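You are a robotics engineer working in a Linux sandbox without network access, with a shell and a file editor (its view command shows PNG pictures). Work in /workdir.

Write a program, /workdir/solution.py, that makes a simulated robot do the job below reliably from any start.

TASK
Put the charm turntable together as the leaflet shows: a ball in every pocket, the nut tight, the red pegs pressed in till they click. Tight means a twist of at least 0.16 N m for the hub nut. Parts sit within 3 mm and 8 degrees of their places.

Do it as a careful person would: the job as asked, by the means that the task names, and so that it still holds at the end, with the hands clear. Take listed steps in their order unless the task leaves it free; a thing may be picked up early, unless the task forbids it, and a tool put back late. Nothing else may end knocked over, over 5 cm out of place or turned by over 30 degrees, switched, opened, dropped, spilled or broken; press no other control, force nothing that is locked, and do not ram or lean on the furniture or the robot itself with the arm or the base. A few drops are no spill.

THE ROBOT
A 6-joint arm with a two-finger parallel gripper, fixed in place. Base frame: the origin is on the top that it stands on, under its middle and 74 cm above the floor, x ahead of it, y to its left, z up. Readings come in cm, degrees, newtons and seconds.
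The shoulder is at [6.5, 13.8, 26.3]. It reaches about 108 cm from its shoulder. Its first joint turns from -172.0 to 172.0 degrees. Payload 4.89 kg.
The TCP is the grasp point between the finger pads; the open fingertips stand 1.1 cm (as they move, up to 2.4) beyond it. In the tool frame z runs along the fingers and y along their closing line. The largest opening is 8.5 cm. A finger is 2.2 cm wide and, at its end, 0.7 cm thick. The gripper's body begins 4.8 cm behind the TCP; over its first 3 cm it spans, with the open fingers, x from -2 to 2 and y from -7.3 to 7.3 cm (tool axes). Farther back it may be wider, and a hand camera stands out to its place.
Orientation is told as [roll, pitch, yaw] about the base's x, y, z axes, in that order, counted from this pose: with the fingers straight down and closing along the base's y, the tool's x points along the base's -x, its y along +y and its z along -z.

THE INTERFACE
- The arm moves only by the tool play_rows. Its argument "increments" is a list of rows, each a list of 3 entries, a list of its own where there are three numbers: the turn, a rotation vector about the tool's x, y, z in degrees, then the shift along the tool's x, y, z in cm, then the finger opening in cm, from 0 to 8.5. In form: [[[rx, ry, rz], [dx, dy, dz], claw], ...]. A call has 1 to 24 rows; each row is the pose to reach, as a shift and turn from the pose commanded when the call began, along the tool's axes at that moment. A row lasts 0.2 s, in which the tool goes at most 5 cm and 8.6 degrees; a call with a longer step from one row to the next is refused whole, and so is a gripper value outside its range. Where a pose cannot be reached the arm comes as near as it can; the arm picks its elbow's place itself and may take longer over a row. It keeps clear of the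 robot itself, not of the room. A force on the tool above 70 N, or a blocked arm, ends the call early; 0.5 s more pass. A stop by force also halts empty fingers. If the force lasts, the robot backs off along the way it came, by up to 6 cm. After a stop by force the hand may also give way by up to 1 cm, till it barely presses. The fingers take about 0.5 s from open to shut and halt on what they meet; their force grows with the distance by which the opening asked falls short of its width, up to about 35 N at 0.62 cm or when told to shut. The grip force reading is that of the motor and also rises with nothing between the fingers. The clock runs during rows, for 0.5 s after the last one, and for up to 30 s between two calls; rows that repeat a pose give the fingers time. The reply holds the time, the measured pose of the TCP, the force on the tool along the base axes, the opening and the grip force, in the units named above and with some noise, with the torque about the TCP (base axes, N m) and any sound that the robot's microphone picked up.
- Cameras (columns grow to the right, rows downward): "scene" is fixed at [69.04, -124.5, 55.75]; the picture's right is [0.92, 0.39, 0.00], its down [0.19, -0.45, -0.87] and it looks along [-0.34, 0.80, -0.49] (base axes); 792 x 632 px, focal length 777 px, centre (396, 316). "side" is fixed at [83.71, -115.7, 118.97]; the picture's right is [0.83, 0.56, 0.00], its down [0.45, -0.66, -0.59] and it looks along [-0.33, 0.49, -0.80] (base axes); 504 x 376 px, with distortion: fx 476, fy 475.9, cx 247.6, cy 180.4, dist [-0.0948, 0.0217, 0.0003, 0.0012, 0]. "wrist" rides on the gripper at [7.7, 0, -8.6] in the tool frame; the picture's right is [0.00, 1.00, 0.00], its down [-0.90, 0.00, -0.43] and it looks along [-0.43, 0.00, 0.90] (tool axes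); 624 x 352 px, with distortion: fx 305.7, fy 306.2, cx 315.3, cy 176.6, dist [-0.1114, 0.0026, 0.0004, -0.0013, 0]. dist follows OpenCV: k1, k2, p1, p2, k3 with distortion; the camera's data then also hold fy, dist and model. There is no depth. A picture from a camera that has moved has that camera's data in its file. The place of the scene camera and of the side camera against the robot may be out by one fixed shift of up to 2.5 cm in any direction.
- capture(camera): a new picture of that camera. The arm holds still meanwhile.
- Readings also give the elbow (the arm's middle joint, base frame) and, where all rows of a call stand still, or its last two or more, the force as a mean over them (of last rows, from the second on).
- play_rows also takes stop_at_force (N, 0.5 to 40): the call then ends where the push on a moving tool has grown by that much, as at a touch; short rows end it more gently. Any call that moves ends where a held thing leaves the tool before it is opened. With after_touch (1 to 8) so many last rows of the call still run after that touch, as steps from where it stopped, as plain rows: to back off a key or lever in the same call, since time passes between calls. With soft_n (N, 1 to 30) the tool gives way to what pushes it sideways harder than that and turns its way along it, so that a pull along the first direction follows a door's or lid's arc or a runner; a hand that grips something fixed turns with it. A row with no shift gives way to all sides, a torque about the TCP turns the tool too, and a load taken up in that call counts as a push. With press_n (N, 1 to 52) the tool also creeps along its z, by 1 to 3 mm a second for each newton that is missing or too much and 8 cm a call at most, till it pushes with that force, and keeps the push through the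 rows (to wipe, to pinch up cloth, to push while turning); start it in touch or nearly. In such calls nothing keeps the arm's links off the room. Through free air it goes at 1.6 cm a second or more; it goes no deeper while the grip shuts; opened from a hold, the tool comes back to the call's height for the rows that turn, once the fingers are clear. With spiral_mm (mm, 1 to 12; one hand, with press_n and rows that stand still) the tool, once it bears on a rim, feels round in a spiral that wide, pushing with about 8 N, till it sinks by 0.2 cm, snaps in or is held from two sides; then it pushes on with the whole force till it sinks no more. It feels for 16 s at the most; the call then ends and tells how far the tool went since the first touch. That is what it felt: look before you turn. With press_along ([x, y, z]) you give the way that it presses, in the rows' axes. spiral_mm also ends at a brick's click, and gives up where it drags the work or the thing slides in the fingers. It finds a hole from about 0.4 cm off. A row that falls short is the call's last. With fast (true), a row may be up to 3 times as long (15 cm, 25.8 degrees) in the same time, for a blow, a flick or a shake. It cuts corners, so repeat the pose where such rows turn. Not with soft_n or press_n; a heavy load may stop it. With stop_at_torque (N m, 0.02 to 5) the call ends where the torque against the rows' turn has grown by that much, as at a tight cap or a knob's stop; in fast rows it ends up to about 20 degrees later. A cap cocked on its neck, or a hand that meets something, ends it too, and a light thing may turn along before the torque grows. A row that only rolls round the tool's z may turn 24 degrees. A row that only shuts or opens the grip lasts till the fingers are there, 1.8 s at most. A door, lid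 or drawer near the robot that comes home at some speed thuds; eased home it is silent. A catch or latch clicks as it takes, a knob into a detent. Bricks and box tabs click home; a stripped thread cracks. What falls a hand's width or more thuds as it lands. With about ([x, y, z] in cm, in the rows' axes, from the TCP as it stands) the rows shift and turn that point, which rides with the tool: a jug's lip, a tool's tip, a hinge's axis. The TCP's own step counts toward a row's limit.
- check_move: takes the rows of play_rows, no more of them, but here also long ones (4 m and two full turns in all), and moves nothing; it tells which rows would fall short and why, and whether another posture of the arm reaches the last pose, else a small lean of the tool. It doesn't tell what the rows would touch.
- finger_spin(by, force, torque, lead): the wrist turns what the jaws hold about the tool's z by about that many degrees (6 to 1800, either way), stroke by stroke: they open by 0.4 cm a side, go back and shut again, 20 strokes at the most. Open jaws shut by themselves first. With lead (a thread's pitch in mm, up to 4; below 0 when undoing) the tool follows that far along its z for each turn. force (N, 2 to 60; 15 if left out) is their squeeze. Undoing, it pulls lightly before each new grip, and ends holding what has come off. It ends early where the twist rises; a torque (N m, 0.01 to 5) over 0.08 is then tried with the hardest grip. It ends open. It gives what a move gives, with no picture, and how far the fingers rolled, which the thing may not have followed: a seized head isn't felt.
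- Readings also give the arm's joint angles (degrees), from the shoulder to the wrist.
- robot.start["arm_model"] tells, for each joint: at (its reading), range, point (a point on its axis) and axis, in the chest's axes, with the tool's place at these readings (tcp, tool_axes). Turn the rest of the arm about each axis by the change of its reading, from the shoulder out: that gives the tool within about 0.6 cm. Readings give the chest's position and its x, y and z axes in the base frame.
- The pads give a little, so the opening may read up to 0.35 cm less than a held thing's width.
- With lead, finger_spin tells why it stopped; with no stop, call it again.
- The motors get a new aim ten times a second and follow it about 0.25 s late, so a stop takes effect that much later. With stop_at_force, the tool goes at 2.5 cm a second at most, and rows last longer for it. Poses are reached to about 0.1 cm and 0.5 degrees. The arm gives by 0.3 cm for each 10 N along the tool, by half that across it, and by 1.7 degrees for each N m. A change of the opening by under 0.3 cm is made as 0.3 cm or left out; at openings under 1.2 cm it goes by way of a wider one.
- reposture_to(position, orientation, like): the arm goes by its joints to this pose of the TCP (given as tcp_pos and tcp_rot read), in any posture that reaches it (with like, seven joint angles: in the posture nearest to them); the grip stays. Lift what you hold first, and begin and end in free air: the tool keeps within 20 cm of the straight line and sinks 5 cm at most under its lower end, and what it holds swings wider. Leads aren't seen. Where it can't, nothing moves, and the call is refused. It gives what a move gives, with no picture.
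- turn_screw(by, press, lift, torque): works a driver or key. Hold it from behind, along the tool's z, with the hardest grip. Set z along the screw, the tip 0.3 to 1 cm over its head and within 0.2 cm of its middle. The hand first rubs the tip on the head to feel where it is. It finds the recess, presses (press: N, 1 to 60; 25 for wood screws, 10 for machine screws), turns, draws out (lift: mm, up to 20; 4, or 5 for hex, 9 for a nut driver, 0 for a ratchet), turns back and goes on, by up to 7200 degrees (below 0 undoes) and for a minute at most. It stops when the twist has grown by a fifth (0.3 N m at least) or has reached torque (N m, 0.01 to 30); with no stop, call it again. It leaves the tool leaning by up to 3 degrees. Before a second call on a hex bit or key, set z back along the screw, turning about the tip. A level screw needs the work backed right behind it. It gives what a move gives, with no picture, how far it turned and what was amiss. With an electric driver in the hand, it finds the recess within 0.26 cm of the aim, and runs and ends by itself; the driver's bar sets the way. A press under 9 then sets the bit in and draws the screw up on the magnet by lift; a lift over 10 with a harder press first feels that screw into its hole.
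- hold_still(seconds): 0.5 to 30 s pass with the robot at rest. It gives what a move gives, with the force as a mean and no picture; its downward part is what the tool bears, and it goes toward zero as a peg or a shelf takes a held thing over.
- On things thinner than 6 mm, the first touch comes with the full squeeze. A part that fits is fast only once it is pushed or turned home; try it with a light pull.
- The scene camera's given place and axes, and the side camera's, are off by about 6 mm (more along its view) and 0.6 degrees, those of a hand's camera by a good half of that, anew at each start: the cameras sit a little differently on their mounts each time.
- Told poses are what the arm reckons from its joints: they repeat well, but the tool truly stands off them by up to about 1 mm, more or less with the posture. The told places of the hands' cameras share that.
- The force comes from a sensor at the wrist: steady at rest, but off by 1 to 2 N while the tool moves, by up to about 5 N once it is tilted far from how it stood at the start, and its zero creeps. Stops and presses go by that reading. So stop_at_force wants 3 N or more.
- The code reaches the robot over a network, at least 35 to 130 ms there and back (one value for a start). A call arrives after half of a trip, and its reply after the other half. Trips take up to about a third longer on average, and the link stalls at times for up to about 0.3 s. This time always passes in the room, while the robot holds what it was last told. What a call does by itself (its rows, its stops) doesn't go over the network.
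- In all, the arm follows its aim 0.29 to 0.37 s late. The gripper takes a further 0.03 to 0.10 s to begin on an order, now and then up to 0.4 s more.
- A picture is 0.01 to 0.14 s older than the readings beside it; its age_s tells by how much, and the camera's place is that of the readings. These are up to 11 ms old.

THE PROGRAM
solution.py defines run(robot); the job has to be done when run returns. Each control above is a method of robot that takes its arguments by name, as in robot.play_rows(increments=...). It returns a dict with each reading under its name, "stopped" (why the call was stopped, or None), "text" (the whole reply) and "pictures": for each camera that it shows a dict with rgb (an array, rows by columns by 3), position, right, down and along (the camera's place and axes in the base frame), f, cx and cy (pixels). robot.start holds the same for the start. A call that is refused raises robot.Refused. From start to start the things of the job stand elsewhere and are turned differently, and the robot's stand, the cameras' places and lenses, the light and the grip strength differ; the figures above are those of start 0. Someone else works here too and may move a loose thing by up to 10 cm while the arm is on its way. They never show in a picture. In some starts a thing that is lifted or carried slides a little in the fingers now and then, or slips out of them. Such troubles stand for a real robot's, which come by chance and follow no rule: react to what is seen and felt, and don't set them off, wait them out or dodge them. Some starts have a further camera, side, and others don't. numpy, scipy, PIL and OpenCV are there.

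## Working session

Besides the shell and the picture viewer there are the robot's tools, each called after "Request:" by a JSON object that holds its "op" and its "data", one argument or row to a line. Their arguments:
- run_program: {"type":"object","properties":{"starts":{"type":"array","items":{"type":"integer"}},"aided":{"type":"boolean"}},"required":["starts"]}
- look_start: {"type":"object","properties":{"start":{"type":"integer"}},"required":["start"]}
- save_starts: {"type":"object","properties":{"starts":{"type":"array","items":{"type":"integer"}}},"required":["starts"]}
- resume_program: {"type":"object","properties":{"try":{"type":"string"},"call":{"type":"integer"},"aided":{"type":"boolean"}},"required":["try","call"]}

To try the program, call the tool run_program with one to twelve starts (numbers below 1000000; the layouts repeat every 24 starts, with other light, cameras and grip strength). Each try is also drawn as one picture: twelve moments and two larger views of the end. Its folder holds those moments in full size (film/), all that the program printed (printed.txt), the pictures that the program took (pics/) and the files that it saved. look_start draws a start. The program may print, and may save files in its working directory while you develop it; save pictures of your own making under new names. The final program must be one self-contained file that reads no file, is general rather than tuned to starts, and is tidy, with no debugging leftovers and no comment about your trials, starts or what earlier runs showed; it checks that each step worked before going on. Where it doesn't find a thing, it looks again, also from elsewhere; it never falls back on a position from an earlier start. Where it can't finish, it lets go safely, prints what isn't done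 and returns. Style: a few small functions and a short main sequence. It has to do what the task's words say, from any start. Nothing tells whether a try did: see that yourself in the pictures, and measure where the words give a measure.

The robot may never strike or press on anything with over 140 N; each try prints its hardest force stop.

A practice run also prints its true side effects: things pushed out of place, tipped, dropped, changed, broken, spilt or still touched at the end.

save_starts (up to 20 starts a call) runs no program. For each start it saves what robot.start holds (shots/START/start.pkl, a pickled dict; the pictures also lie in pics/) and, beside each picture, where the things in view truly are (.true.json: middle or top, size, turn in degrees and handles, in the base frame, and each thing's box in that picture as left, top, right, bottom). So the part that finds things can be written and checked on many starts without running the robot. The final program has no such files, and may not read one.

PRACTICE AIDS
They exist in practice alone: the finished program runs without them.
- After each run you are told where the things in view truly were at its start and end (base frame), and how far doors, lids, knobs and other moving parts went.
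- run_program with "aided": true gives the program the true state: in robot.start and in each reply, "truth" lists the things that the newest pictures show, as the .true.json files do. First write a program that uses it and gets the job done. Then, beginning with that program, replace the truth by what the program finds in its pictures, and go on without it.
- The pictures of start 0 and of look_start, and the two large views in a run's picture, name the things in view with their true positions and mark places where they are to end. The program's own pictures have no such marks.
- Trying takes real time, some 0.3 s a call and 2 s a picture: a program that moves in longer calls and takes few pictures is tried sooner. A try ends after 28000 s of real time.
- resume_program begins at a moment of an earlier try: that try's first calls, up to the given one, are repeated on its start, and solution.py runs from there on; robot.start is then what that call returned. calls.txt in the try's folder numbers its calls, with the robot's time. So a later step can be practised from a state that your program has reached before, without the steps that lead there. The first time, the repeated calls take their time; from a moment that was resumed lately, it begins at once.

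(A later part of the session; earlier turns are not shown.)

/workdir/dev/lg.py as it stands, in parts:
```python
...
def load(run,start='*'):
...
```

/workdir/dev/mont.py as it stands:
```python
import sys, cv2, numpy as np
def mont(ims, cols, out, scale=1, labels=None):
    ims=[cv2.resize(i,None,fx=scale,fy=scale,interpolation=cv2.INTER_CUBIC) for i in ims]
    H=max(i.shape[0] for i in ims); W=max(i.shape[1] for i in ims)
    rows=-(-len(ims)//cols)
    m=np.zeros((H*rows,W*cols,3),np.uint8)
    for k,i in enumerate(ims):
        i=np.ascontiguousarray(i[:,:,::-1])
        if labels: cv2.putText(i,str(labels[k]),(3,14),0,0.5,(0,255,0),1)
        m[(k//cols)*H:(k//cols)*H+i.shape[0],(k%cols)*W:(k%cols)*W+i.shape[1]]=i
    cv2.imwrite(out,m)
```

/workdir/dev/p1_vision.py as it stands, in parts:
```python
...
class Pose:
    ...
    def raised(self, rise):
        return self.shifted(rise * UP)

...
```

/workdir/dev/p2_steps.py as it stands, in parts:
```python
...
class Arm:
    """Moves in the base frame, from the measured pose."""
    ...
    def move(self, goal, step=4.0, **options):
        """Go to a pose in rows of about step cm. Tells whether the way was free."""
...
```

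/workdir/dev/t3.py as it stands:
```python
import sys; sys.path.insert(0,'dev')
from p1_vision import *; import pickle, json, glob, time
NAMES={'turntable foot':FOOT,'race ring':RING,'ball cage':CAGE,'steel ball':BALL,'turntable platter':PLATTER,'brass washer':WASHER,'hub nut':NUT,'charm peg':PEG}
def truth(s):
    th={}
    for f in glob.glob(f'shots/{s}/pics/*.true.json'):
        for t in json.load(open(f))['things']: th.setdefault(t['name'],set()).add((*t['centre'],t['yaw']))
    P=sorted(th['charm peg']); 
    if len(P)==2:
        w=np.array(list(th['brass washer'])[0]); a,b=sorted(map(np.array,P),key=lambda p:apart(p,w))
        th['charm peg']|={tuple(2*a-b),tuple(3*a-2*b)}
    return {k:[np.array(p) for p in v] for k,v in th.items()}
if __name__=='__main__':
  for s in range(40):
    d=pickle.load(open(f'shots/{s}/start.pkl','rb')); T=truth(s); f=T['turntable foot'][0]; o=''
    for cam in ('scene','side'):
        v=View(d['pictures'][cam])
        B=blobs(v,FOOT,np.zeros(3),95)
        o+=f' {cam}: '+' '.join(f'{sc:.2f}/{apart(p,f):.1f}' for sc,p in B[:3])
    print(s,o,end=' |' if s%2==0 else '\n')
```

Request:
{"op": "run_program", "data": {
  "starts": [0,1,2,11,14,8],
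  "aided": true
}}

```text
start 0: the program ran to its end; ended at 168 s after 88 calls; force stops 0; side effects: none; picture: runs/017_start0/film.png
truly, at the start (base frame, cm): turntable foot middle [26.9, -49.5, 4.6], turned 98.0 degrees; race ring middle [21.3, -68.1, 1.2], turned 104.0 degrees; ball cage middle [39.8, -67.8, 0.8], turned 88.0 degrees; steel ball middle [45.5, -39.7, 1.9], turned 94.0 degrees; steel ball middle [45.2, -35.5, 1.9], turned 94.0 degrees; steel ball middle [44.9, -31.3, 1.9], turned 94.0 degrees; steel ball middle [44.6, -27.1, 1.9], turned 94.0 degrees; steel ball middle [41.4, -40.0, 1.9], turned 94.0 degrees; steel ball middle [41.0, -35.8, 1.9], turned 94.0 degrees; steel ball middle [40.7, -31.6, 1.9], turned 94.0 degrees; steel ball middle [40.4, -27.4, 1.9], turned 94.0 degrees; turntable platter middle [21.8, -28.1, 1.3], turned 104.0 degrees; brass washer middle [21.9, -80.1, 2.3], turned 90.0 degrees; hub nut middle [40.4, -56.9, 0.9], turned 62.0 degrees; charm peg middle [43.4, -80.2, 2.9], turned 90.0 degrees; charm peg middle [38.4, -80.2, 2.9], turned 90.0 degrees
truly, at the end (base frame, cm): turntable foot middle [26.9, -49.5, 4.6], turned 98.0 degrees; race ring middle [26.9, -49.5, 2.9], turned 111.0 degrees; ball cage middle [26.9, -49.5, 3.9], turned 75.0 degrees; steel ball middle [45.5, -39.7, 1.9], turned 94.0 degrees; steel ball middle [45.2, -35.5, 1.9], turned 94.0 degrees; steel ball middle [44.9, -31.3, 1.9], turned 94.0 degrees; steel ball middle [44.6, -27.1, 1.9], turned 94.0 degrees; steel ball middle [41.4, -40.0, 1.9], turned 94.0 degrees; steel ball middle [41.0, -35.8, 1.9], turned 94.0 degrees; steel ball middle [40.7, -31.6, 1.9], turned 94.0 degrees; steel ball middle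 [40.4, -27.4, 1.9], turned 94.0 degrees; turntable platter middle [21.8, -28.1, 1.3], turned 104.0 degrees; brass washer middle [21.9, -80.1, 2.3], turned 90.0 degrees; hub nut middle [40.4, -56.9, 0.9], turned 62.0 degrees; charm peg middle [43.4, -80.2, 2.9], turned 90.0 degrees; charm peg middle [38.4, -80.2, 2.9], turned 90.0 degrees
Not done: a part sticks on the spindle

start 1: the program ran to its end; ended at 365 s after 230 calls; force stops 0; side effects: vt platter is still touched; picture: runs/017_start1/film.png
truly, at the start (base frame, cm): turntable foot middle [27.1, -46.7, 4.6], turned 75.0 degrees; race ring middle [21.4, -68.1, 1.2], turned 103.0 degrees; ball cage middle [41.1, -67.8, 0.8], turned 100.0 degrees; steel ball middle [39.5, -29.6, 1.9], turned 63.0 degrees; steel ball middle [41.5, -25.8, 1.9], turned 63.0 degrees; steel ball middle [43.4, -22.1, 1.9], turned 63.0 degrees; steel ball middle [45.3, -18.4, 1.9], turned 63.0 degrees; steel ball middle [35.8, -27.6, 1.9], turned 63.0 degrees; steel ball middle [37.7, -23.9, 1.9], turned 63.0 degrees; steel ball middle [39.6, -20.2, 1.9], turned 63.0 degrees; steel ball middle [41.6, -16.4, 1.9], turned 63.0 degrees; turntable platter middle [19.2, -26.5, 1.3], turned 86.0 degrees; brass washer middle [14.4, -86.0, 2.3], turned 104.0 degrees; hub nut middle [40.6, -53.5, 0.9], turned 105.0 degrees; charm peg middle [35.3, -80.8, 2.9], turned 104.0 degrees; charm peg middle [30.4, -82.0, 2.9], turned 104.0 degrees
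truly, at the end (base frame, cm): turntable foot middle [27.1, -46.7, 4.6], turned 75.0 degrees; race ring middle [27.1, -46.8, 2.9], turned 114.0 degrees; ball cage middle [27.1, -46.7, 3.9], turned 91.0 degrees; steel ball middle [30.2, -43.5, 3.9], turned 13.0 degrees; steel ball middle [30.2, -49.8, 3.9], turned 44.0 degrees; steel ball middle [27.0, -42.3, 3.9], turned 27.0 degrees; steel ball middle [27.1, -51.1, 3.9], turned 27.0 degrees; steel ball middle [31.5, -46.6, 3.9], turned 105.0 degrees; steel ball middle [22.7, -46.7, 3.9], turned 88.0 degrees; steel ball middle [23.9, -43.7, 3.9], turned 48.0 degrees; steel ball middle [24.1, -49.8, 3.9], turned -6.0 degrees; turntable platter middle [27.0, -46.8, 27.7], turned 91.0 degrees; brass washer middle [14.4, -86.0, 2.3], turned 104.0 degrees; hub nut middle [40.6, -53.5, 0.9], turned 105.0 degrees; charm peg middle [35.3, -80.8, 2.9], turned 104.0 degrees; charm peg middle [30.4, -82.0, 2.9], turned 104.0 degrees
empty 8
empty 7
empty 6
empty 5
empty 4
empty 3
empty 2
empty 1
empty 0
Not done: the platter is not seen in the fingers

start 2: the program ran to its end; ended at 366 s after 228 calls; force stops 0; side effects: vt platter is still touched; picture: runs/017_start2/film.png
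truly, at the start (base frame, cm): turntable foot middle [22.5, -45.4, 4.6], turned 85.0 degrees; race ring middle [13.5, -63.5, 1.2], turned 118.0 degrees; ball cage middle [33.2, -67.9, 0.8], turned 68.0 degrees; steel ball middle [41.7, -32.0, 1.9], turned 71.0 degrees; steel ball middle [43.0, -28.0, 1.9], turned 71.0 degrees; steel ball middle [44.4, -24.0, 1.9], turned 71.0 degrees; steel ball middle [45.7, -20.1, 1.9], turned 71.0 degrees; steel ball middle [37.7, -30.7, 1.9], turned 71.0 degrees; steel ball middle [39.1, -26.7, 1.9], turned 71.0 degrees; steel ball middle [40.4, -22.7, 1.9], turned 71.0 degrees; steel ball middle [41.7, -18.7, 1.9], turned 71.0 degrees; turntable platter middle [14.2, -27.0, 1.3], turned 92.0 degrees; brass washer middle [24.3, -80.6, 2.3], turned 83.0 degrees; hub nut middle [44.0, -49.2, 0.9], turned 89.0 degrees; charm peg middle [45.6, -83.4, 2.9], turned 83.0 degrees; charm peg middle [40.7, -82.7, 2.9], turned 83.0 degrees
truly, at the end (base frame, cm): turntable foot middle [22.5, -45.4, 4.6], turned 85.0 degrees; race ring middle [22.4, -45.4, 2.9], turned 130.0 degrees; ball cage middle [22.5, -45.3, 3.9], turned 67.0 degrees; steel ball middle [26.5, -43.7, 3.9], turned -2.0 degrees; steel ball middle [24.1, -49.5, 3.9], turned 32.0 degrees; steel ball middle [18.5, -47.0, 3.9], turned -32.0 degrees; steel ball middle [26.6, -47.0, 3.9], turned 85.0 degrees; steel ball middle [24.2, -41.2, 3.9], turned 42.0 degrees; steel ball middle [18.4, -43.6, 3.9], turned 78.0 degrees; steel ball middle [20.8, -41.2, 3.9], turned 41.0 degrees; steel ball middle [20.8, -49.4, 3.9], turned 32.0 degrees; turntable platter middle [22.5, -45.5, 27.3], turned 121.0 degrees; brass washer middle [24.3, -80.6, 2.3], turned 83.0 degrees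; hub nut middle [44.0, -49.2, 0.9], turned 89.0 degrees; charm peg middle [45.6, -83.4, 2.9], turned 83.0 degrees; charm peg middle [40.7, -82.7, 2.9], turned 83.0 degrees
empty 8
empty 7
empty 6
empty 5
empty 4
empty 3
empty 2
empty 1
empty 0
Not done: the platter is not seen in the fingers

start 11: the program ran to its end; ended at 669 s after 311 calls; force stops 0; side effects: vt peg3 is still touched; picture: runs/017_start11/film.png
truly, at the start (base frame, cm): turntable foot middle [28.3, 40.9, 4.6], turned -136.0 degrees; race ring middle [48.9, 45.2, 1.2], turned -142.0 degrees; ball cage middle [32.5, 58.9, 0.8], turned -136.0 degrees; steel ball middle [7.8, 40.9, 1.9], turned -112.0 degrees; steel ball middle [6.3, 37.0, 1.9], turned -112.0 degrees; steel ball middle [4.7, 33.1, 1.9], turned -112.0 degrees; steel ball middle [3.2, 29.2, 1.9], turned -112.0 degrees; steel ball middle [11.7, 39.3, 1.9], turned -112.0 degrees; steel ball middle [10.2, 35.4, 1.9], turned -112.0 degrees; steel ball middle [8.6, 31.5, 1.9], turned -112.0 degrees; steel ball middle [7.1, 27.6, 1.9], turned -112.0 degrees; turntable platter middle [17.5, 16.2, 1.3], turned -126.0 degrees; brass washer middle [51.3, 58.6, 2.3], turned -162.0 degrees; hub nut middle [23.4, 52.0, 0.9], turned -113.0 degrees; charm peg middle [44.8, 79.1, 2.9], turned -162.0 degrees; charm peg middle [46.3, 74.3, 2.9], turned -162.0 degrees
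truly, at the end (base frame, cm): turntable foot middle [28.3, 40.9, 4.6], turned -136.0 degrees; race ring middle [28.3, 40.8, 2.9], turned -131.0 degrees; ball cage middle [28.2, 40.9, 3.9], turned -148.0 degrees; steel ball middle [24.5, 38.6, 3.9], turned -137.0 degrees; steel ball middle [29.2, 45.1, 3.9], turned -124.0 degrees; steel ball middle [32.6, 39.9, 3.9], turned -153.0 degrees; steel ball middle [27.3, 36.6, 3.9], turned -129.0 degrees; steel ball middle [25.9, 44.6, 3.9], turned -61.0 degrees; steel ball middle [24.0, 41.8, 3.9], turned -162.0 degrees; steel ball middle [31.9, 43.2, 3.9], turned -119.0 degrees; steel ball middle [30.5, 37.1, 3.9], turned -83.0 degrees; turntable platter middle [28.3, 40.9, 6.0], turned -112.0 degrees; brass washer middle [28.3, 40.9, 7.5], turned -157.0 degrees; hub nut middle [28.3, 40.9, 8.7], turned 22.0 degrees; charm peg middle [44.8, 79.1, 2.9], turned -162.0 degrees; charm peg middle [46.3, 74.3, 2.9], turned -162.0 degrees
empty 8
empty 7
empty 6
empty 5
empty 4
empty 3
empty 2
empty 1
empty 0
Not done: the peg is not seen in the fingers

start 14: the program ran to its end; ended at 431 s after 247 calls; force stops 0; side effects: none; picture: runs/017_start14/film.png
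truly, at the start (base frame, cm): turntable foot middle [27.5, -47.8, 4.6], turned 91.0 degrees; race ring middle [17.0, -67.2, 1.2], turned 114.0 degrees; ball cage middle [35.8, -64.3, 0.8], turned 104.0 degrees; steel ball middle [43.1, -30.6, 1.9], turned 105.0 degrees; steel ball middle [42.0, -26.5, 1.9], turned 105.0 degrees; steel ball middle [41.0, -22.5, 1.9], turned 105.0 degrees; steel ball middle [39.9, -18.4, 1.9], turned 105.0 degrees; steel ball middle [39.0, -31.7, 1.9], turned 105.0 degrees; steel ball middle [38.0, -27.6, 1.9], turned 105.0 degrees; steel ball middle [36.9, -23.5, 1.9], turned 105.0 degrees; steel ball middle [35.8, -19.5, 1.9], turned 105.0 degrees; turntable platter middle [22.8, -26.1, 1.3], turned 88.0 degrees; brass washer middle [19.3, -80.6, 2.3], turned 71.0 degrees; hub nut middle [38.2, -49.9, 0.9], turned 90.0 degrees; charm peg middle [39.6, -87.5, 2.9], turned 71.0 degrees; charm peg middle [34.9, -85.9, 2.9], turned 71.0 degrees
truly, at the end (base frame, cm): turntable foot middle [27.5, -47.8, 4.6], turned 91.0 degrees; race ring middle [27.4, -47.9, 2.9], turned 124.0 degrees; ball cage middle [27.5, -47.8, 3.9], turned 100.0 degrees; turntable platter middle [27.5, -47.8, 6.0], turned 86.0 degrees; brass washer middle [19.3, -80.5, 2.3], turned 62.0 degrees; hub nut middle [38.2, -49.9, 0.9], turned 90.0 degrees; charm peg middle [39.6, -87.5, 2.9], turned 71.0 degrees; charm peg middle [34.9, -85.9, 2.9], turned 71.0 degrees; charm peg middle [30.1, -84.3, 2.9], turned 71.0 degrees; charm peg middle [25.4, -82.7, 2.9], turned 71.0 degrees; ring rest middle [17.0, -67.1, 0.5], turned 113.0 degrees; turntable leaflet middle [-4.3, -51.8, 13.3], turned 87.0 degrees; ball block middle [39.3, -25.1, 0.7], turned 104.0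 degrees
empty 8
empty 7
empty 6
empty 5
empty 4
empty 3
empty 2
empty 1
empty 0
Not done: the washer has left the fingers

start 8: the program ran to its end; ended at 393 s after 229 calls; force stops 0; side effects: vt platter is still touched; picture: runs/017_start8/film.png
truly, at the start (base frame, cm): turntable foot middle [23.6, -49.1, 4.6], turned 111.0 degrees; race ring middle [14.6, -67.6, 1.2], turned 86.0 degrees; ball cage middle [34.9, -67.3, 0.8], turned 101.0 degrees; steel ball middle [41.2, -42.8, 1.9], turned 88.0 degrees; steel ball middle [41.3, -38.6, 1.9], turned 88.0 degrees; steel ball middle [41.4, -34.4, 1.9], turned 88.0 degrees; steel ball middle [41.6, -30.2, 1.9], turned 88.0 degrees; steel ball middle [37.0, -42.7, 1.9], turned 88.0 degrees; steel ball middle [37.1, -38.5, 1.9], turned 88.0 degrees; steel ball middle [37.2, -34.3, 1.9], turned 88.0 degrees; steel ball middle [37.4, -30.1, 1.9], turned 88.0 degrees; turntable platter middle [21.7, -23.1, 1.3], turned 120.0 degrees; brass washer middle [17.7, -79.5, 2.3], turned 93.0 degrees; hub nut middle [42.3, -54.3, 0.9], turned 66.0 degrees; charm peg middle [39.2, -78.2, 2.9], turned 93.0 degrees; charm peg middle [34.2, -78.5, 2.9], turned 93.0 degrees
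truly, at the end (base frame, cm): turntable foot middle [23.6, -49.2, 4.6], turned 111.0 degrees; race ring middle [23.6, -49.2, 2.9], turned 94.0 degrees; ball cage middle [23.6, -49.1, 3.9], turned 95.0 degrees; steel ball middle [23.2, -44.7, 3.9], turned 73.0 degrees; steel ball middle [20.8, -52.5, 3.9], turned 15.0 degrees; steel ball middle [19.2, -49.4, 3.9], turned -11.0 degrees; steel ball middle [27.0, -51.9, 3.9], turned 88.0 degrees; steel ball middle [20.2, -46.3, 3.9], turned 171.0 degrees; steel ball middle [26.4, -45.7, 3.9], turned 58.0 degrees; steel ball middle [27.9, -48.7, 3.9], turned 137.0 degrees; steel ball middle [23.9, -53.5, 3.9], turned 66.0 degrees; turntable platter middle [23.7, -49.4, 26.9], turned 122.0 degrees; brass washer middle [17.7, -79.5, 2.3], turned 93.0 degrees; hub nut middle [42.3, -54.3, 0.9], turned 66.0 degrees; charm peg middle [39.2, -78.2, 2.9], turned 93.0 degrees; charm peg middle [34.2, -78.5, 2.9], turned 93.0 degrees
empty 8
empty 7
empty 6
empty 5
empty 4
empty 3
empty 2
empty 1
empty 0
Not done: the platter is not seen in the fingers
```

```bash
cd /workdir; for s in 0; do echo "== $s"; tail -22 runs/017_start$s/trace.txt | cut -c1-330; done; for s in 1 2 8 11 14; do echo "== $s"; tail -9 runs/017_start$s/trace.txt | cut -c1-300; done
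```

```text
== 0
     fit on_turntable race ring [ 26.91 -49.42   2.65] tilt 0.6 share 0.85 moved [-0.01  0.05  0.05] [('TRUE', [26.9, -49.5, 2.9], [2.6, 3.1], 0)] 
     fit on_turntable race ring [ 26.93 -49.41   2.69] tilt 0.5 share 0.85 moved [0.01 0.   0.04] [('TRUE', [26.9, -49.5, 2.9], [2.6, 3.1], 0)] 
71 fit_on_spindle>take>find>close_look>travel>move 7  t 112.7 [39.54, -68.35, 15.03] [0.0, 0.0, -74.2] F [0.3, -0.1, 0.1] T [0.0, 0.04, -0.01] w 4.52 0.0 
72 fit_on_spindle>take>find>close_look>travel>move 3  t 114.0 [39.6, -68.25, 7.23] [0.0, -0.2, -74.2] F [0.2, -0.9, -0.6] T [0.13, 0.02, 0.01] w 4.52 0.0 
73 PIC 22 fit_on_spindle>take>find>close_look>look
     fit close_look ball cage [ 39.84 -67.78   0.01] tilt 0.1 share 0.96 moved [ 0.   -0.01  0.01] [('TRUE', [39.8, -67.8, 0.8], [0.0, 1.5], 0)] 
74 fit_on_spindle>take>move 2  t 115.3 [39.84, -67.7, 7.25] [0.0, -0.2, -73.2] F [-0.8, -1.0, -0.3] T [0.15, -0.12, 0.0] w 4.52 0.0 
75 fit_on_spindle>take>move 10 {'stop_at_force': 5} t 118.0 [39.81, -67.81, 3.18] [-0.1, 0.4, -73.7] F [-0.2, -0.9, -0.1] T [0.13, -0.03, -0.01] w 4.52 0.0 
76 fit_on_spindle>take>grip 3  t 119.5 [39.82, -67.81, 3.19] [0.0, 0.3, -73.7] F [-0.2, -0.9, -0.1] T [0.11, -0.05, 0.0] w 2.96 34.6 
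77 fit_on_spindle>take>move 5  t 121.2 [39.82, -67.81, 5.2] [-0.1, 0.3, -73.7] F [-0.1, -1.1, -1.2] T [0.18, -0.01, -0.02] w 2.96 34.9 
78 fit_on_spindle>bring>travel>rise>move 5  t 122.8 [39.81, -67.79, 15.0] [-0.1, 0.3, -73.7] F [0.1, -0.9, -1.6] T [0.14, 0.02, -0.01] w 2.96 34.8 
79 fit_on_spindle>bring>travel>move 11  t 125.7 [26.94, -49.46, 14.98] [0.1, 0.1, -81.6] F [0.3, -0.8, -1.3] T [0.12, 0.03, 0.0] w 2.96 34.3 
80 fit_on_spindle>bring>travel>move 2  t 126.8 [26.94, -49.49, 12.91] [0.1, 0.1, -81.5] F [0.0, -0.2, -0.8] T [0.03, -0.01, 0.01] w 2.96 35.0 
81 PIC 23 fit_on_spindle>bring>in_hand>look
     fit in_hand ball cage [ 26.98 -49.45   9.69] tilt 0.3 share 0.92 moved [ 0.04  0.02 -0.04] [('TRUE', [26.9, -49.5, 10.5], [9.7, 11.3], 0)] 
82 fit_on_spindle>slide_on>lower>move 23 {'stop_at_force': 4.0} t 129.4 [26.89, -49.55, 11.62] [0.2, 0.0, -81.5] F [-2.9, -1.1, 6.7] T [0.07, 0.56, 0.0] w 0.23 16.1 ["stopped in row 9: the force on the tool changed by as much as was asked; the commanded pose now lies on the row's line, as far along as the tool got"]
83 fit_on_spindle>slide_on>feel_in 4 {'press_n': 8, 'spiral_mm': 3} t 146.3 [27.2, -49.54, 11.59] [-0.1, 0.4, -81.6] F [-2.3, 2.6, 6.7] T [0.26, -0.03, -0.03] w 0.0 27.9 ['the tool went since the first touch: [0.32, -0.03, 0.0]']
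84 fit_on_spindle>slide_on>lower>move 23 {'stop_at_force': 4.0} t 147.4 [27.2, -49.52, 11.59] [0.0, 0.3, -81.5] F [-0.9, -1.1, 0.4] T [0.17, -0.13, -0.03] w 0.0 28.2 ["stopped in row 2: the force on the tool changed by as much as was asked; the commanded pose now lies on the row's line, as far along as the tool got"]
85 fit_on_spindle>slide_on>feel_in 4 {'press_n': 8, 'spiral_mm': 3} t 156.4 [27.86, -49.43, 11.03] [0.0, 0.2, -81.5] F [0.6, -0.7, 0.5] T [0.15, 0.07, 0.0] w 0.0 27.7 ['the tool went since the first touch: [0.65, 0.12, -0.58]', 'stopped in row 4: it sank and bears again, or is held from two sides; the commanded pose is now the m
86 fit_on_spindle>slide_on>lower>move 22 {'stop_at_force': 4.0} t 157.6 [27.86, -49.42, 11.03] [0.0, 0.2, -81.5] F [0.3, -0.8, 0.0] T [0.09, 0.04, -0.01] w 0.0 28.0 ["stopped in row 3: the force on the tool changed by as much as was asked; the commanded pose now lies on the row's line, as far along as the tool got"]
87 fit_on_spindle>slide_on>feel_in 4 {'press_n': 8, 'spiral_mm': 3} t 166.2 [28.53, -49.37, 9.58] [-0.4, 0.1, -81.5] F [0.2, -0.8, 0.8] T [0.15, -0.01, -0.01] w 0.0 28.1 ['the tool went since the first touch: [0.65, 0.07, -1.44]', 'stopped in row 4: it sank and bears again, or is held from two sides; the commanded pose is now th
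88 rise>move 7  t 168.3 [28.53, -49.35, 29.98] [-0.4, 0.0, -81.5] F [0.1, -1.0, -0.1] T [0.16, 0.01, -0.01] w 0.0 28.3 
== 1
223 fit_on_spindle>take>move 9 {'stop_at_force': 5} t 354.4 [19.11, -26.6, 3.35] [0.1, 1.9, -90.4] F [0.1, 0.3, 0.5] T [0.0, 0.02, 0.02] w 5.24 0.0 
224 fit_on_spindle>take>grip 3  t 355.9 [19.11, -26.59, 3.34] [0.2, 1.9, -90.4] F [-0.2, 3.5, 13.4] T [-0.05, 0.01, 0.07] w 4.0 38.4 
225 fit_on_spindle>take>move 6  t 357.8 [19.13, -26.55, 5.33] [0.2, 1.9, -90.4] F [0.5, -0.1, -2.1] T [0.03, 0.08, -0.01] w 4.0 38.5 
226 fit_on_spindle>bring>travel>rise>move 5  t 359.5 [19.12, -26.48, 15.04] [0.2, 1.9, -90.4] F [0.3, -0.7, -2.3] T [0.08, 0.03, 0.0] w 3.96 37.7 
227 fit_on_spindle>bring>travel>move 10  t 362.1 [26.97, -46.91, 14.97] [0.2, 2.0, -81.2] F [0.0, 0.2, -2.1] T [0.0, 0.03, 0.0] w 3.96 38.1 
228 fit_on_spindle>bring>travel>move 2  t 363.2 [27.0, -46.72, 13.22] [0.0, 1.6, -80.7] F [0.3, 0.7, 0.0] T [0.09, 0.05, -0.01] w 3.96 37.8 
229 PIC 43 fit_on_spindle>bring>in_hand>look
     fit in_hand platter [ 26.85 -46.9    9.73] tilt 2.9 share 0.07 moved [-0.14 -0.24 -0.16] [('TRUE', [27.1, -46.8, 10.9], [5.3, 16.6], 32)] 
230 rise>move 6  t 365.2 [26.97, -46.83, 29.97] [0.0, 1.7, -80.8] F [0.5, -0.2, -2.4] T [0.05, 0.07, -0.01] w 3.96 37.7 
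== 2
221 fit_on_spindle>take>move 10 {'stop_at_force': 5} t 354.8 [14.12, -27.2, 3.41] [0.0, 6.0, -101.6] F [0.7, 0.6, 0.0] T [-0.08, 0.09, 0.01] w 5.26 0.0 
222 fit_on_spindle>take>grip 3  t 356.3 [14.12, -27.21, 3.41] [0.0, 6.0, -101.6] F [0.0, -0.2, -0.2] T [-0.01, 0.01, 0.01] w 3.89 31.3 
223 fit_on_spindle>take>move 6  t 358.2 [14.17, -27.19, 5.4] [0.0, 6.0, -101.6] F [-0.1, 0.8, -3.1] T [-0.1, -0.02, -0.01] w 3.89 30.8 
224 fit_on_spindle>bring>travel>rise>move 5  t 360.5 [14.16, -27.24, 15.0] [0.1, 6.1, -101.6] F [0.1, -1.2, -3.9] T [-0.13, -0.03, -0.01] w 3.67 31.4 
225 fit_on_spindle>bring>travel>move 10  t 363.4 [22.5, -45.66, 15.06] [0.0, 5.8, -86.4] F [-0.7, 0.7, -2.8] T [-0.07, -0.09, -0.01] w 3.67 32.1 
226 fit_on_spindle>bring>travel>move 2  t 364.4 [22.5, -45.54, 13.49] [0.0, 6.6, -85.8] F [-0.2, 4.8, 7.3] T [0.15, 0.04, -0.01] w 3.67 31.4 
227 PIC 43 fit_on_spindle>bring>in_hand>look
     fit in_hand platter [ 22.47 -45.32   9.88] tilt 0.7 share 0.02 moved [-0.01 -0.02 -0.2 ] [('TRUE', [22.5, -45.6, 11.1], [4.2, 18.1], 36)] 
228 rise>move 6  t 366.4 [22.49, -45.45, 29.7] [0.0, 6.2, -85.8] F [0.4, 0.3, -2.7] T [-0.01, 0.06, 0.0] w 3.67 31.5 
== 8
222 fit_on_spindle>take>move 9 {'stop_at_force': 5} t 381.2 [21.75, -23.25, 3.46] [-0.2, 5.7, -84.4] F [0.1, 0.2, 0.2] T [-0.01, 0.03, 0.0] w 5.24 0.1 
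223 fit_on_spindle>take>grip 3  t 382.9 [21.73, -23.24, 3.48] [-0.2, 5.6, -84.4] F [0.6, -0.3, -0.2] T [0.0, 0.09, 0.0] w 3.71 37.2 
224 fit_on_spindle>take>move 6  t 384.9 [21.72, -23.18, 5.43] [-0.2, 5.7, -84.4] F [0.3, 0.0, -2.0] T [0.0, 0.05, -0.02] w 3.71 36.9 
225 fit_on_spindle>bring>travel>rise>move 5  t 386.6 [21.73, -23.2, 15.05] [-0.2, 5.6, -84.3] F [0.5, -0.2, -2.9] T [-0.01, -0.05, 0.0] w 3.67 37.0 
226 fit_on_spindle>bring>travel>move 13  t 390.1 [23.77, -49.32, 14.89] [-0.3, 6.1, -85.1] F [0.5, 0.4, -1.8] T [-0.03, 0.1, 0.02] w 3.67 37.0 
227 fit_on_spindle>bring>travel>move 2  t 391.3 [23.68, -49.24, 13.75] [0.0, 5.9, -85.1] F [0.1, 6.1, 12.8] T [0.29, 0.06, -0.01] w 3.67 36.8 
228 PIC 43 fit_on_spindle>bring>in_hand>look
     fit in_hand platter [ 23.64 -48.73  10.16] tilt 5.6 share 0.05 moved [-0.02  0.33 -0.14] [('TRUE', [23.7, -49.4, 11.2], [4.3, 18.1], 35)] 
229 rise>move 6  t 393.4 [23.71, -49.24, 29.46] [0.0, 5.5, -85.1] F [0.5, 0.2, -2.1] T [0.0, 0.08, 0.0] w 3.67 37.0 
== 11
306 fit_pegs>seated>on_turntable>travel>move 9  t 662.4 [29.62, 42.38, 14.83] [0.0, 0.1, 44.8] F [0.6, 0.0, 0.3] T [0.0, 0.1, 0.0] w 1.36 42.0 
307 PIC 56 fit_pegs>seated>on_turntable>look
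     fit on_turntable platter [28.28 40.85  4.71] tilt 0.1 share 0.62 moved [ 0.02 -0.07  0.01] [('TRUE', [28.3, 40.9, 6.0], [4.7, 7.3], 0)] 
     fit on_turntable platter [28.28 40.85  4.71] tilt 0.1 share 0.91 moved [ 0. -0. -0.] [('TRUE', [28.3, 40.9, 6.0], [4.7, 7.3], 0)] 
308 fit_pegs>bring>travel>move 8  t 664.9 [26.08, 46.09, 15.03] [-0.1, -0.2, 88.0] F [0.3, -0.2, 0.5] T [0.02, 0.04, 0.0] w 1.36 41.7 
309 fit_pegs>bring>travel>move 4  t 666.4 [26.11, 46.0, 9.85] [0.0, -0.1, 88.5] F [0.0, 0.1, 0.7] T [-0.02, 0.01, 0.0] w 1.36 41.8 
310 PIC 57 fit_pegs>bring>in_hand>look
     fit in_hand peg [26.1  45.97  6.35] tilt 0.2 share 0.35 moved [-0.01 -0.   -0.  ] [('TRUE', [46.3, 74.3, 2.9], [0.8, 5.0], 0)] 
311 rise>move 7  t 668.6 [26.06, 46.07, 29.95] [-0.1, 0.2, 88.5] F [0.1, -0.5, -0.2] T [0.05, 0.01, -0.01] w 1.36 41.5 
== 14
     fit close_look washer [ 19.27 -80.48   2.1 ] tilt 0.0 share 1.00 moved [ 0. -0.  0.] [('TRUE', [19.3, -80.6, 2.3], [2.1, 2.5], 0)] 
240 fit_on_spindle>take>move 2  t 415.9 [19.21, -80.43, 8.38] [-0.1, -0.2, -90.1] F [-0.4, -0.3, 0.6] T [0.07, -0.04, 0.03] w 4.03 0.2 
241 fit_on_spindle>take>move 9 {'stop_at_force': 5} t 418.4 [19.33, -80.46, 4.41] [0.1, 0.3, -90.0] F [-0.6, 0.2, 1.2] T [-0.03, -0.06, 0.04] w 4.03 0.1 
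242 fit_on_spindle>take>grip 3  t 420.0 [19.33, -80.46, 4.44] [0.1, 0.3, -90.1] F [-0.5, -0.2, 1.6] T [0.01, -0.1, 0.04] w 2.59 34.3 
243 fit_on_spindle>take>move 6  t 421.5 [19.31, -80.46, 6.28] [0.1, 0.3, -90.0] F [-0.7, -0.1, 0.0] T [0.03, -0.1, 0.02] w 0.0 23.3 ['stopped in row 5: the held thing left the tool; the commanded pose is now the measured one']
244 fit_on_spindle>bring>travel>rise>move 5  t 423.2 [19.34, -80.43, 14.98] [0.1, 0.3, -90.0] F [-1.1, -0.3, 0.0] T [0.07, -0.15, 0.01] w 0.0 22.9 
245 fit_on_spindle>bring>travel>move 16  t 427.2 [27.45, -47.83, 14.99] [0.1, 0.1, -80.6] F [-0.7, -0.5, 0.5] T [0.11, -0.09, 0.03] w 0.0 23.9 
246 fit_on_spindle>bring>travel>move 3  t 428.6 [27.53, -47.79, 12.13] [0.0, 0.6, -80.6] F [-1.0, -0.1, 0.9] T [0.03, -0.13, 0.02] w 0.0 23.6 
247 rise>move 6  t 430.6 [27.54, -47.79, 30.06] [0.0, 0.5, -80.6] F [-0.4, -0.3, -0.2] T [0.06, -0.04, 0.02] w 0.0 22.4 
```

```bash
cd /workdir && cat > dev/t8.py <<'EOF'
exec(open('/workdir/dev/lg.py').read())
ims=[]
for run,s in [(17,1),(17,2),(17,8),(17,11),(17,14)]:
    L,c=load(run,s)
    t,d=L[-1]
    if s!=14: ims.append(d['pictures']['wrist']['rgb'])
    if s in (11,14):
        t,d=[(t,d) for t,d in L if 'fit_on_spindle>bring>in_hand' in t][1]
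        ims.append(d['pictures']['wrist']['rgb'])
mont(ims,2,'/workdir/dev/m.png')
EOF
python3 dev/t8.py; ls runs/017_start2/film; grep -n "fit in_hand" runs/017_start*/trace.txt | cut -c1-220
```

```text
00_0s.png
01_22s.png
02_40s.png
03_63s.png
04_83s.png
05_109s.png
06_129s.png
07_170s.png
08_202s.png
09_252s.png
10_300s.png
11_366s.png
runs/017_start0/trace.txt:59:     fit in_hand race ring [ 28.43 -49.19  10.01] tilt 0.3 share 0.76 moved [ 0.11  0.12 -0.  ] [('TRUE', [28.4, -49.2, 10.3], [10.0, 10.6], 0)] 
runs/017_start0/trace.txt:94:     fit in_hand ball cage [ 26.98 -49.45   9.69] tilt 0.3 share 0.92 moved [ 0.04  0.02 -0.04] [('TRUE', [26.9, -49.5, 10.5], [9.7, 11.3], 0)] 
runs/017_start1/trace.txt:58:     fit in_hand race ring [ 28.39 -46.61   9.99] tilt 0.1 share 0.83 moved [-0.02  0.04  0.01] [('TRUE', [28.5, -46.6, 10.2], [10.0, 10.5], 0)] 
runs/017_start1/trace.txt:93:     fit in_hand ball cage [ 27.07 -46.79   9.74] tilt 0.4 share 0.97 moved [-0.03  0.   -0.04] [('TRUE', [27.2, -46.8, 10.5], [9.7, 11.3], 0)] 
runs/017_start1/trace.txt:264:     fit in_hand platter [ 26.85 -46.9    9.73] tilt 2.9 share 0.07 moved [-0.14 -0.24 -0.16] [('TRUE', [27.1, -46.8, 10.9], [5.3, 16.6], 32)] 
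runs/017_start11/trace.txt:57:     fit in_hand race ring [27.29 41.98 10.08] tilt 0.1 share 0.84 moved [-0.02  0.    0.04] [('TRUE', [27.3, 42.0, 10.3], [10.1, 10.6], 0)] 
runs/017_start11/trace.txt:91:     fit in_hand ball cage [28.23 40.91  9.85] tilt 0.2 share 0.95 moved [ 0.01  0.03 -0.  ] [('TRUE', [28.3, 40.9, 10.6], [9.8, 11.4], 0)] 
runs/017_start11/trace.txt:270:     fit in_hand platter [28.26 40.88  9.86] tilt 0.1 share 0.98 moved [-0.01  0.01  0.03] [('TRUE', [28.3, 40.9, 11.2], [9.8, 12.5], 0)] 
runs/017_start11/trace.txt:291:     fit in_hand washer [28.25 40.94  9.81] tilt 0.1 share 0.81 moved [-0.03 -0.   -0.  ] [('TRUE', [28.3, 41.0, 10.0], [9.8, 10.2], 0)] 
runs/017_start11/trace.txt:313:     fit in_hand hub nut [28.19 40.86  9.8 ] tilt 0.2 share 0.73 moved [-0.   -0.02 -0.01] [('TRUE', [28.2, 40.9, 10.7], [9.8, 11.5], 0)] 
runs/017_start11/trace.txt:338:     fit in_hand peg [33.39 42.99  6.31] tilt 0.1 share 0.55 moved [-0.01  0.   -0.  ] [('TRUE', [46.3, 74.3, 2.9], [0.8, 5.0], 0)] 
runs/017_start11/trace.txt:365:     fit in_hand peg [26.1  45.97  6.35] tilt 0.2 share 0.35 moved [-0.01 -0.   -0.  ] [('TRUE', [46.3, 74.3, 2.9], [0.8, 5.0], 0)] 
runs/017_start14/trace.txt:58:     fit in_hand race ring [ 28.81 -47.55   9.97] tilt 0.1 share 0.84 moved [-0.02  0.11 -0.06] [('TRUE', [28.8, -47.6, 10.3], [10.0, 10.5], 0)] 
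runs/017_start14/trace.txt:91:     fit in_hand ball cage [ 27.51 -47.8    9.8 ] tilt 0.4 share 0.95 moved [ 0.01  0.07 -0.04] [('TRUE', [27.5, -47.8, 10.6], [9.8, 11.4], 0)] 
runs/017_start14/trace.txt:260:     fit in_hand platter [ 27.46 -47.75   9.81] tilt 0.4 share 1.00 moved [-0.03  0.02 -0.  ] [('TRUE', [27.5, -47.8, 11.1], [9.8, 12.5], 0)] 
runs/017_start2/trace.txt:57:     fit in_hand race ring [ 23.89 -45.34   9.94] tilt 0.2 share 0.81 moved [0.06 0.01 0.  ] [('TRUE', [23.9, -45.3, 10.2], [9.9, 10.5], 0)] 
runs/017_start2/trace.txt:89:     fit in_hand ball cage [ 22.48 -45.53   9.84] tilt 0.3 share 0.95 moved [-0.01 -0.02 -0.02] [('TRUE', [22.5, -45.5, 10.6], [9.8, 11.4], 0)] 
runs/017_start2/trace.txt:260:     fit in_hand platter [ 22.47 -45.32   9.88] tilt 0.7 share 0.02 moved [-0.01 -0.02 -0.2 ] [('TRUE', [22.5, -45.6, 11.1], [4.2, 18.1], 36)] 
runs/017_start8/trace.txt:58:     fit in_hand race ring [ 25.17 -48.96  10.04] tilt 0.6 share 0.83 moved [0.01 0.03 0.03] [('TRUE', [25.1, -49.0, 10.3], [10.0, 10.5], 0)] 
runs/017_start8/trace.txt:93:     fit in_hand ball cage [ 23.75 -49.13   9.79] tilt 0.5 share 0.95 moved [ 0.04  0.02 -0.02] [('TRUE', [23.7, -49.2, 10.6], [9.8, 11.4], 0)] 
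runs/017_start8/trace.txt:263:     fit in_hand platter [ 23.64 -48.73  10.16] tilt 5.6 share 0.05 moved [-0.02  0.33 -0.14] [('TRUE', [23.7, -49.4, 11.2], [4.3, 18.1], 35)] 
```

View /workdir/dev/m.png

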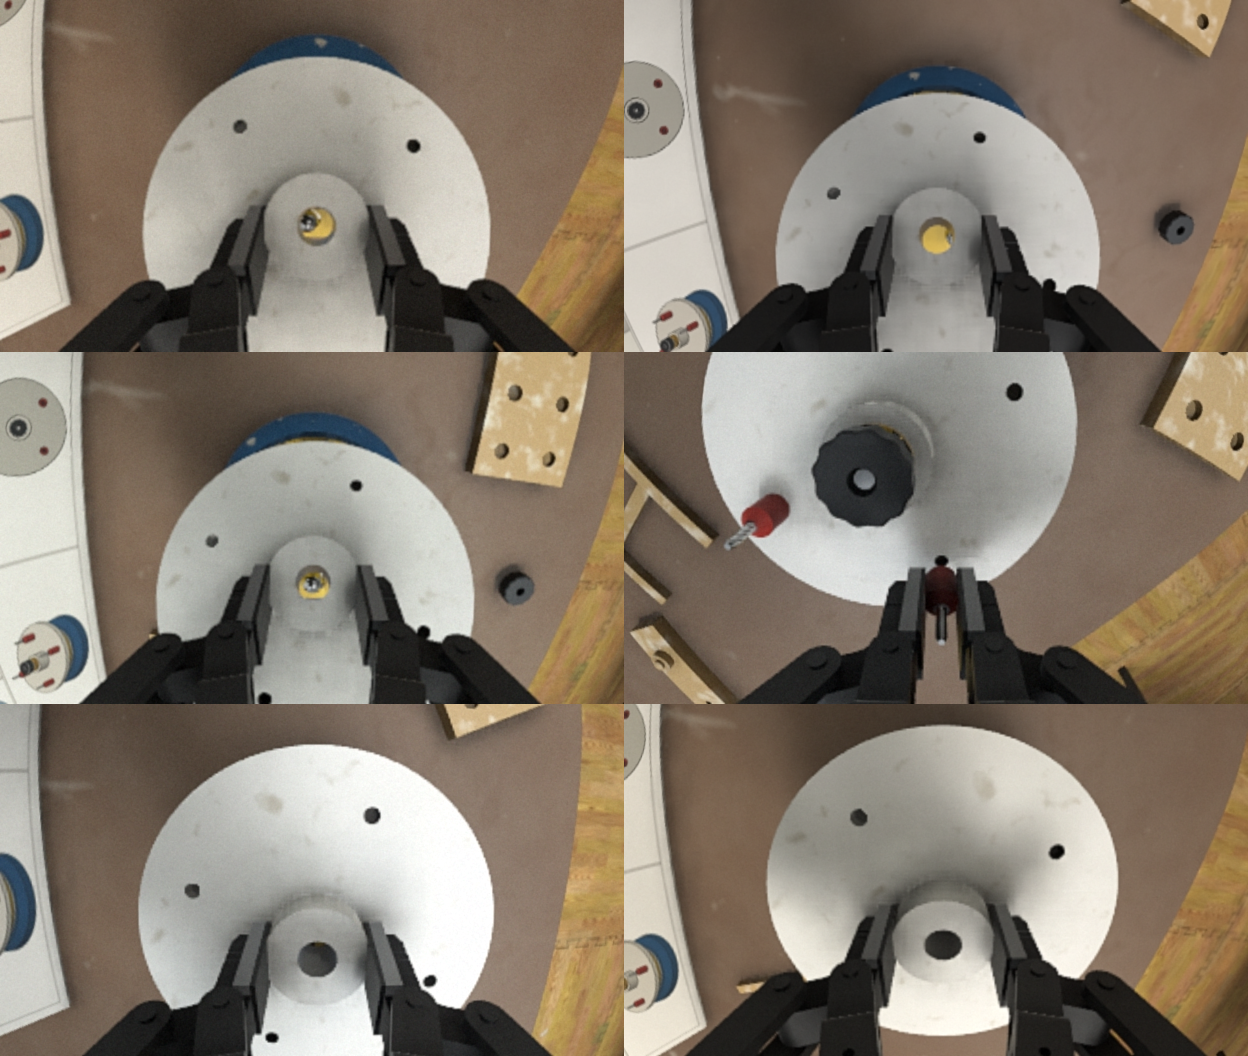

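```bash
cd /workdir && grep -n "fit_on_spindle" runs/017_start14/trace.txt | sed -n 20,36p | cut -c1-200; sed -n 221,228p runs/017_start2/calls.txt | cut -c1-150
cat dev/p1_vision.py dev/p2_steps.py > solution.py; cat >> solution.py <<'EOF'

def run(robot):
    arm = Arm(robot); arm.opening = 0.0
    for k in range(8):
        r = robot.capture(camera="wrist")
        t = [t for t in r["truth"] if "platter" in t["name"]]
        print(arm.tool.pos, arm.width, arm.reply["contact_force"], arm.reply["wrist_torque"], [(x["centre"], x["tilt"]) for x in t])
        if k in (0, 3): robot.capture(camera="scene")
        arm.move(arm.tool.raised(1.5), 0.5)
EOF
```

```text
249:218 fit_on_spindle>take>find>close_look>travel>move 3  t 362.5 [22.85, -26.17, 7.31] [-0.4, 0.0, -82.6] F [-1.0, -0.1, 1.0] T [0.04, -0.13, 0.03] w 5.25 0.0 
250:219 PIC 42 fit_on_spindle>take>find>close_look>look
252:220 fit_on_spindle>take>move 2  t 363.9 [22.79, -26.05, 7.22] [0.2, 0.2, -83.1] F [-0.9, 0.2, 1.0] T [0.0, -0.11, 0.05] w 5.25 0.1 
253:221 fit_on_spindle>take>move 9 {'stop_at_force': 5} t 366.5 [22.78, -26.04, 3.33] [0.2, 0.2, -82.6] F [-1.0, 0.1, 0.8] T [0.0, -0.13, 0.02] w 5.25 0.0 
254:222 fit_on_spindle>take>grip 3  t 368.1 [22.8, -26.03, 3.35] [-0.1, 0.1, -82.6] F [-0.7, 0.1, 0.5] T [-0.03, -0.09, 0.02] w 3.92 33.6 
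255:223 fit_on_spindle>take>move 5  t 369.8 [22.78, -25.99, 5.28] [-0.1, 0.1, -82.6] F [-0.8, 0.3, -2.3] T [-0.02, -0.11, 0.01] w 3.92 33.7 
256:224 fit_on_spindle>bring>travel>rise>move 5  t 371.6 [22.76, -25.96, 15.03] [-0.1, 0.1, -82.6] F [-0.9, -0.1, -2.0] T [0.02, -0.13, 0.01] w 3.92 33.0 
257:225 fit_on_spindle>bring>travel>move 11  t 374.6 [27.53, -47.91, 15.06] [-0.2, -0.1, -80.7] F [-0.8, 0.6, -1.6] T [-0.07, -0.09, 0.02] w 3.92 34.4 
258:226 fit_on_spindle>bring>travel>move 2  t 375.7 [27.48, -47.79, 13.16] [0.2, 0.5, -80.6] F [-0.6, -0.4, -1.4] T [0.06, -0.09, 0.04] w 3.92 33.8 
259:227 PIC 43 fit_on_spindle>bring>in_hand>look
261:228 fit_on_spindle>bring>settle>move 2  t 377.0 [27.51, -47.88, 13.12] [-0.3, 0.3, -80.7] F [-0.7, -0.2, -1.5] T [0.04, -0.09, 0.02] w 3.92 33.5 
262:229 fit_on_spindle>slide_on>lower>move 23 {'stop_at_force': 4.0} t 381.1 [27.46, -47.85, 9.45] [-0.3, 0.3, -80.7] F [-1.3, 0.5, -2.1] T [0.05, -0.15, 0.03] w 3.92 33.8 ["stopped in row 18: the for
263:230 fit_on_spindle>slide_on>feel_in 4 {'press_n': 8, 'spiral_mm': 3} t 400.5 [27.52, -47.8, 7.97] [0.0, 0.1, -81.6] F [-4.1, -0.3, 1.3] T [-0.05, -0.1, 0.01] w 3.92 33.6 ['the tool went since the 
264:231 fit_on_spindle>slide_on>lower>move 2 {'stop_at_force': 4.0} t 401.5 [27.52, -47.79, 7.97] [0.0, 0.2, -81.6] F [-1.2, -0.3, -1.7] T [-0.01, -0.08, 0.03] w 3.92 33.6 ["stopped in row 2: the forc
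265:232 fit_on_spindle>let_go>move 2  t 402.7 [27.52, -47.81, 8.05] [0.1, 0.2, -81.6] F [-0.7, 0.0, -1.7] T [0.01, -0.08, 0.03] w 3.92 33.2 
266:233 fit_on_spindle>let_go>grip 3  t 404.3 [27.52, -47.81, 8.05] [0.1, 0.2, -81.6] F [-0.6, -0.2, 0.1] T [0.04, -0.09, 0.02] w 5.25 0.0 
267:234 fit_on_spindle>let_go>rise>move 5  t 406.1 [27.54, -47.77, 15.06] [0.1, 0.2, -81.6] F [-0.8, 0.1, 0.0] T [0.0, -0.09, 0.02] w 5.29 0.2 
221 354.8 s play_rows
222 356.3 s play_rows
223 358.2 s play_rows
224 360.5 s play_rows
225 363.4 s play_rows
226 364.4 s play_rows
227 364.5 s capture
228 366.4 s play_rows
```

Request:
{"op": "resume_program", "data": {
  "try": "runs/017_start2",
  "call": 223,
  "aided": true
}}

```text
start 2: the program ran to its end; ended at 372 s after 18 calls; force stops 0; side effects: vt platter is still touched; picture: runs/018_start2/film.png
truly, at the start (base frame, cm): turntable foot middle [22.5, -45.4, 4.6], turned 85.0 degrees; race ring middle [13.5, -63.5, 1.2], turned 118.0 degrees; ball cage middle [33.2, -67.9, 0.8], turned 68.0 degrees; steel ball middle [41.7, -32.0, 1.9], turned 71.0 degrees; steel ball middle [43.0, -28.0, 1.9], turned 71.0 degrees; steel ball middle [44.4, -24.0, 1.9], turned 71.0 degrees; steel ball middle [45.7, -20.1, 1.9], turned 71.0 degrees; steel ball middle [37.7, -30.7, 1.9], turned 71.0 degrees; steel ball middle [39.1, -26.7, 1.9], turned 71.0 degrees; steel ball middle [40.4, -22.7, 1.9], turned 71.0 degrees; steel ball middle [41.7, -18.7, 1.9], turned 71.0 degrees; turntable platter middle [14.2, -27.0, 1.3], turned 92.0 degrees; brass washer middle [24.3, -80.6, 2.3], turned 83.0 degrees; hub nut middle [44.0, -49.2, 0.9], turned 89.0 degrees; charm peg middle [45.6, -83.4, 2.9], turned 83.0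 degrees; charm peg middle [40.7, -82.7, 2.9], turned 83.0 degrees
truly, at the end (base frame, cm): turntable foot middle [22.5, -45.4, 4.6], turned 85.0 degrees; race ring middle [22.4, -45.4, 2.9], turned 130.0 degrees; ball cage middle [22.5, -45.3, 3.9], turned 67.0 degrees; steel ball middle [26.5, -43.7, 3.9], turned -2.0 degrees; steel ball middle [24.1, -49.5, 3.9], turned 32.0 degrees; steel ball middle [18.5, -47.0, 3.9], turned -32.0 degrees; steel ball middle [26.6, -47.0, 3.9], turned 85.0 degrees; steel ball middle [24.2, -41.2, 3.9], turned 42.0 degrees; steel ball middle [18.4, -43.6, 3.9], turned 78.0 degrees; steel ball middle [20.8, -41.2, 3.9], turned 41.0 degrees; steel ball middle [20.8, -49.4, 3.9], turned 32.0 degrees; turntable platter middle [14.2, -27.3, 15.0], turned 106.0 degrees; brass washer middle [24.3, -80.6, 2.3], turned 83.0 degrees; hub nut middle [44.0, -49.2, 0.9], turned 89.0 degrees; charm peg middle [45.6, -83.4, 2.9], turned 83.0 degrees; charm peg middle [40.7, -82.7, 2.9], turned 83.0 degrees
[ 14.19 -27.17   5.37] 3.89 [-0.1, 0.8, -3.1] [-0.1, -0.02, -0.01] [([14.2, -27.0, 3.3], 0)]
[ 14.14 -27.23   6.86] 3.89 [0.3, 0.7, -3.0] [-0.08, 0.03, -0.01] [([14.2, -27.0, 4.8], 0)]
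[ 14.14 -27.21   8.39] 3.89 [0.1, 0.6, -2.7] [-0.09, 0.0, -0.01] [([14.2, -27.0, 6.3], 0)]
[ 14.17 -27.1    9.78] 3.89 [0.6, 1.9, -5.3] [-0.22, -0.06, -0.06] [([14.2, -26.9, 7.7], 2)]
[ 14.15 -27.25  11.33] 3.74 [0.8, -0.1, -4.6] [-0.14, -0.11, -0.03] [([14.2, -27.1, 9.1], 17)]
[ 14.16 -27.21  12.75] 3.67 [-0.4, 0.8, -8.5] [-0.34, -0.2, 0.0] [([14.2, -27.2, 10.4], 28)]
[ 14.11 -27.29  14.42] 3.67 [0.5, -2.5, -3.4] [-0.17, 0.04, 0.0] [([14.1, -27.4, 12.0], 36)]
[ 14.18 -27.24  15.88] 3.67 [-0.1, 0.0, -2.6] [-0.09, -0.02, -0.01] [([14.2, -27.3, 13.5], 37)]
```

```bash
cd /workdir && ls runs/018_start2/pics | head -30; python3 - <<'EOF'
import cv2,glob,numpy as np,sys
sys.path.insert(0,'dev')
from mont import mont
sc=sorted(glob.glob('runs/018_start2/pics/*scene.png')); wr=sorted(glob.glob('runs/018_start2/pics/*wrist.png'))
ims=[cv2.imread(f)[:,:,::-1] for f in sc[-2:]]
ims=[i[20:372,100:724] for i in ims]+[cv2.imread(f)[:,:,::-1] for f in (wr[-8],wr[-5])]
mont(ims,2,'dev/m.png')
EOF
```

```text
263_wrist.json
263_wrist.png
264_scene.json
264_scene.png
266_wrist.json
266_wrist.png
268_wrist.json
268_wrist.png
270_wrist.json
270_wrist.png
271_scene.json
271_scene.png
273_wrist.json
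273_wrist.png
275_wrist.json
275_wrist.png
277_wrist.json
277_wrist.png
279_wrist.json
279_wrist.png
```

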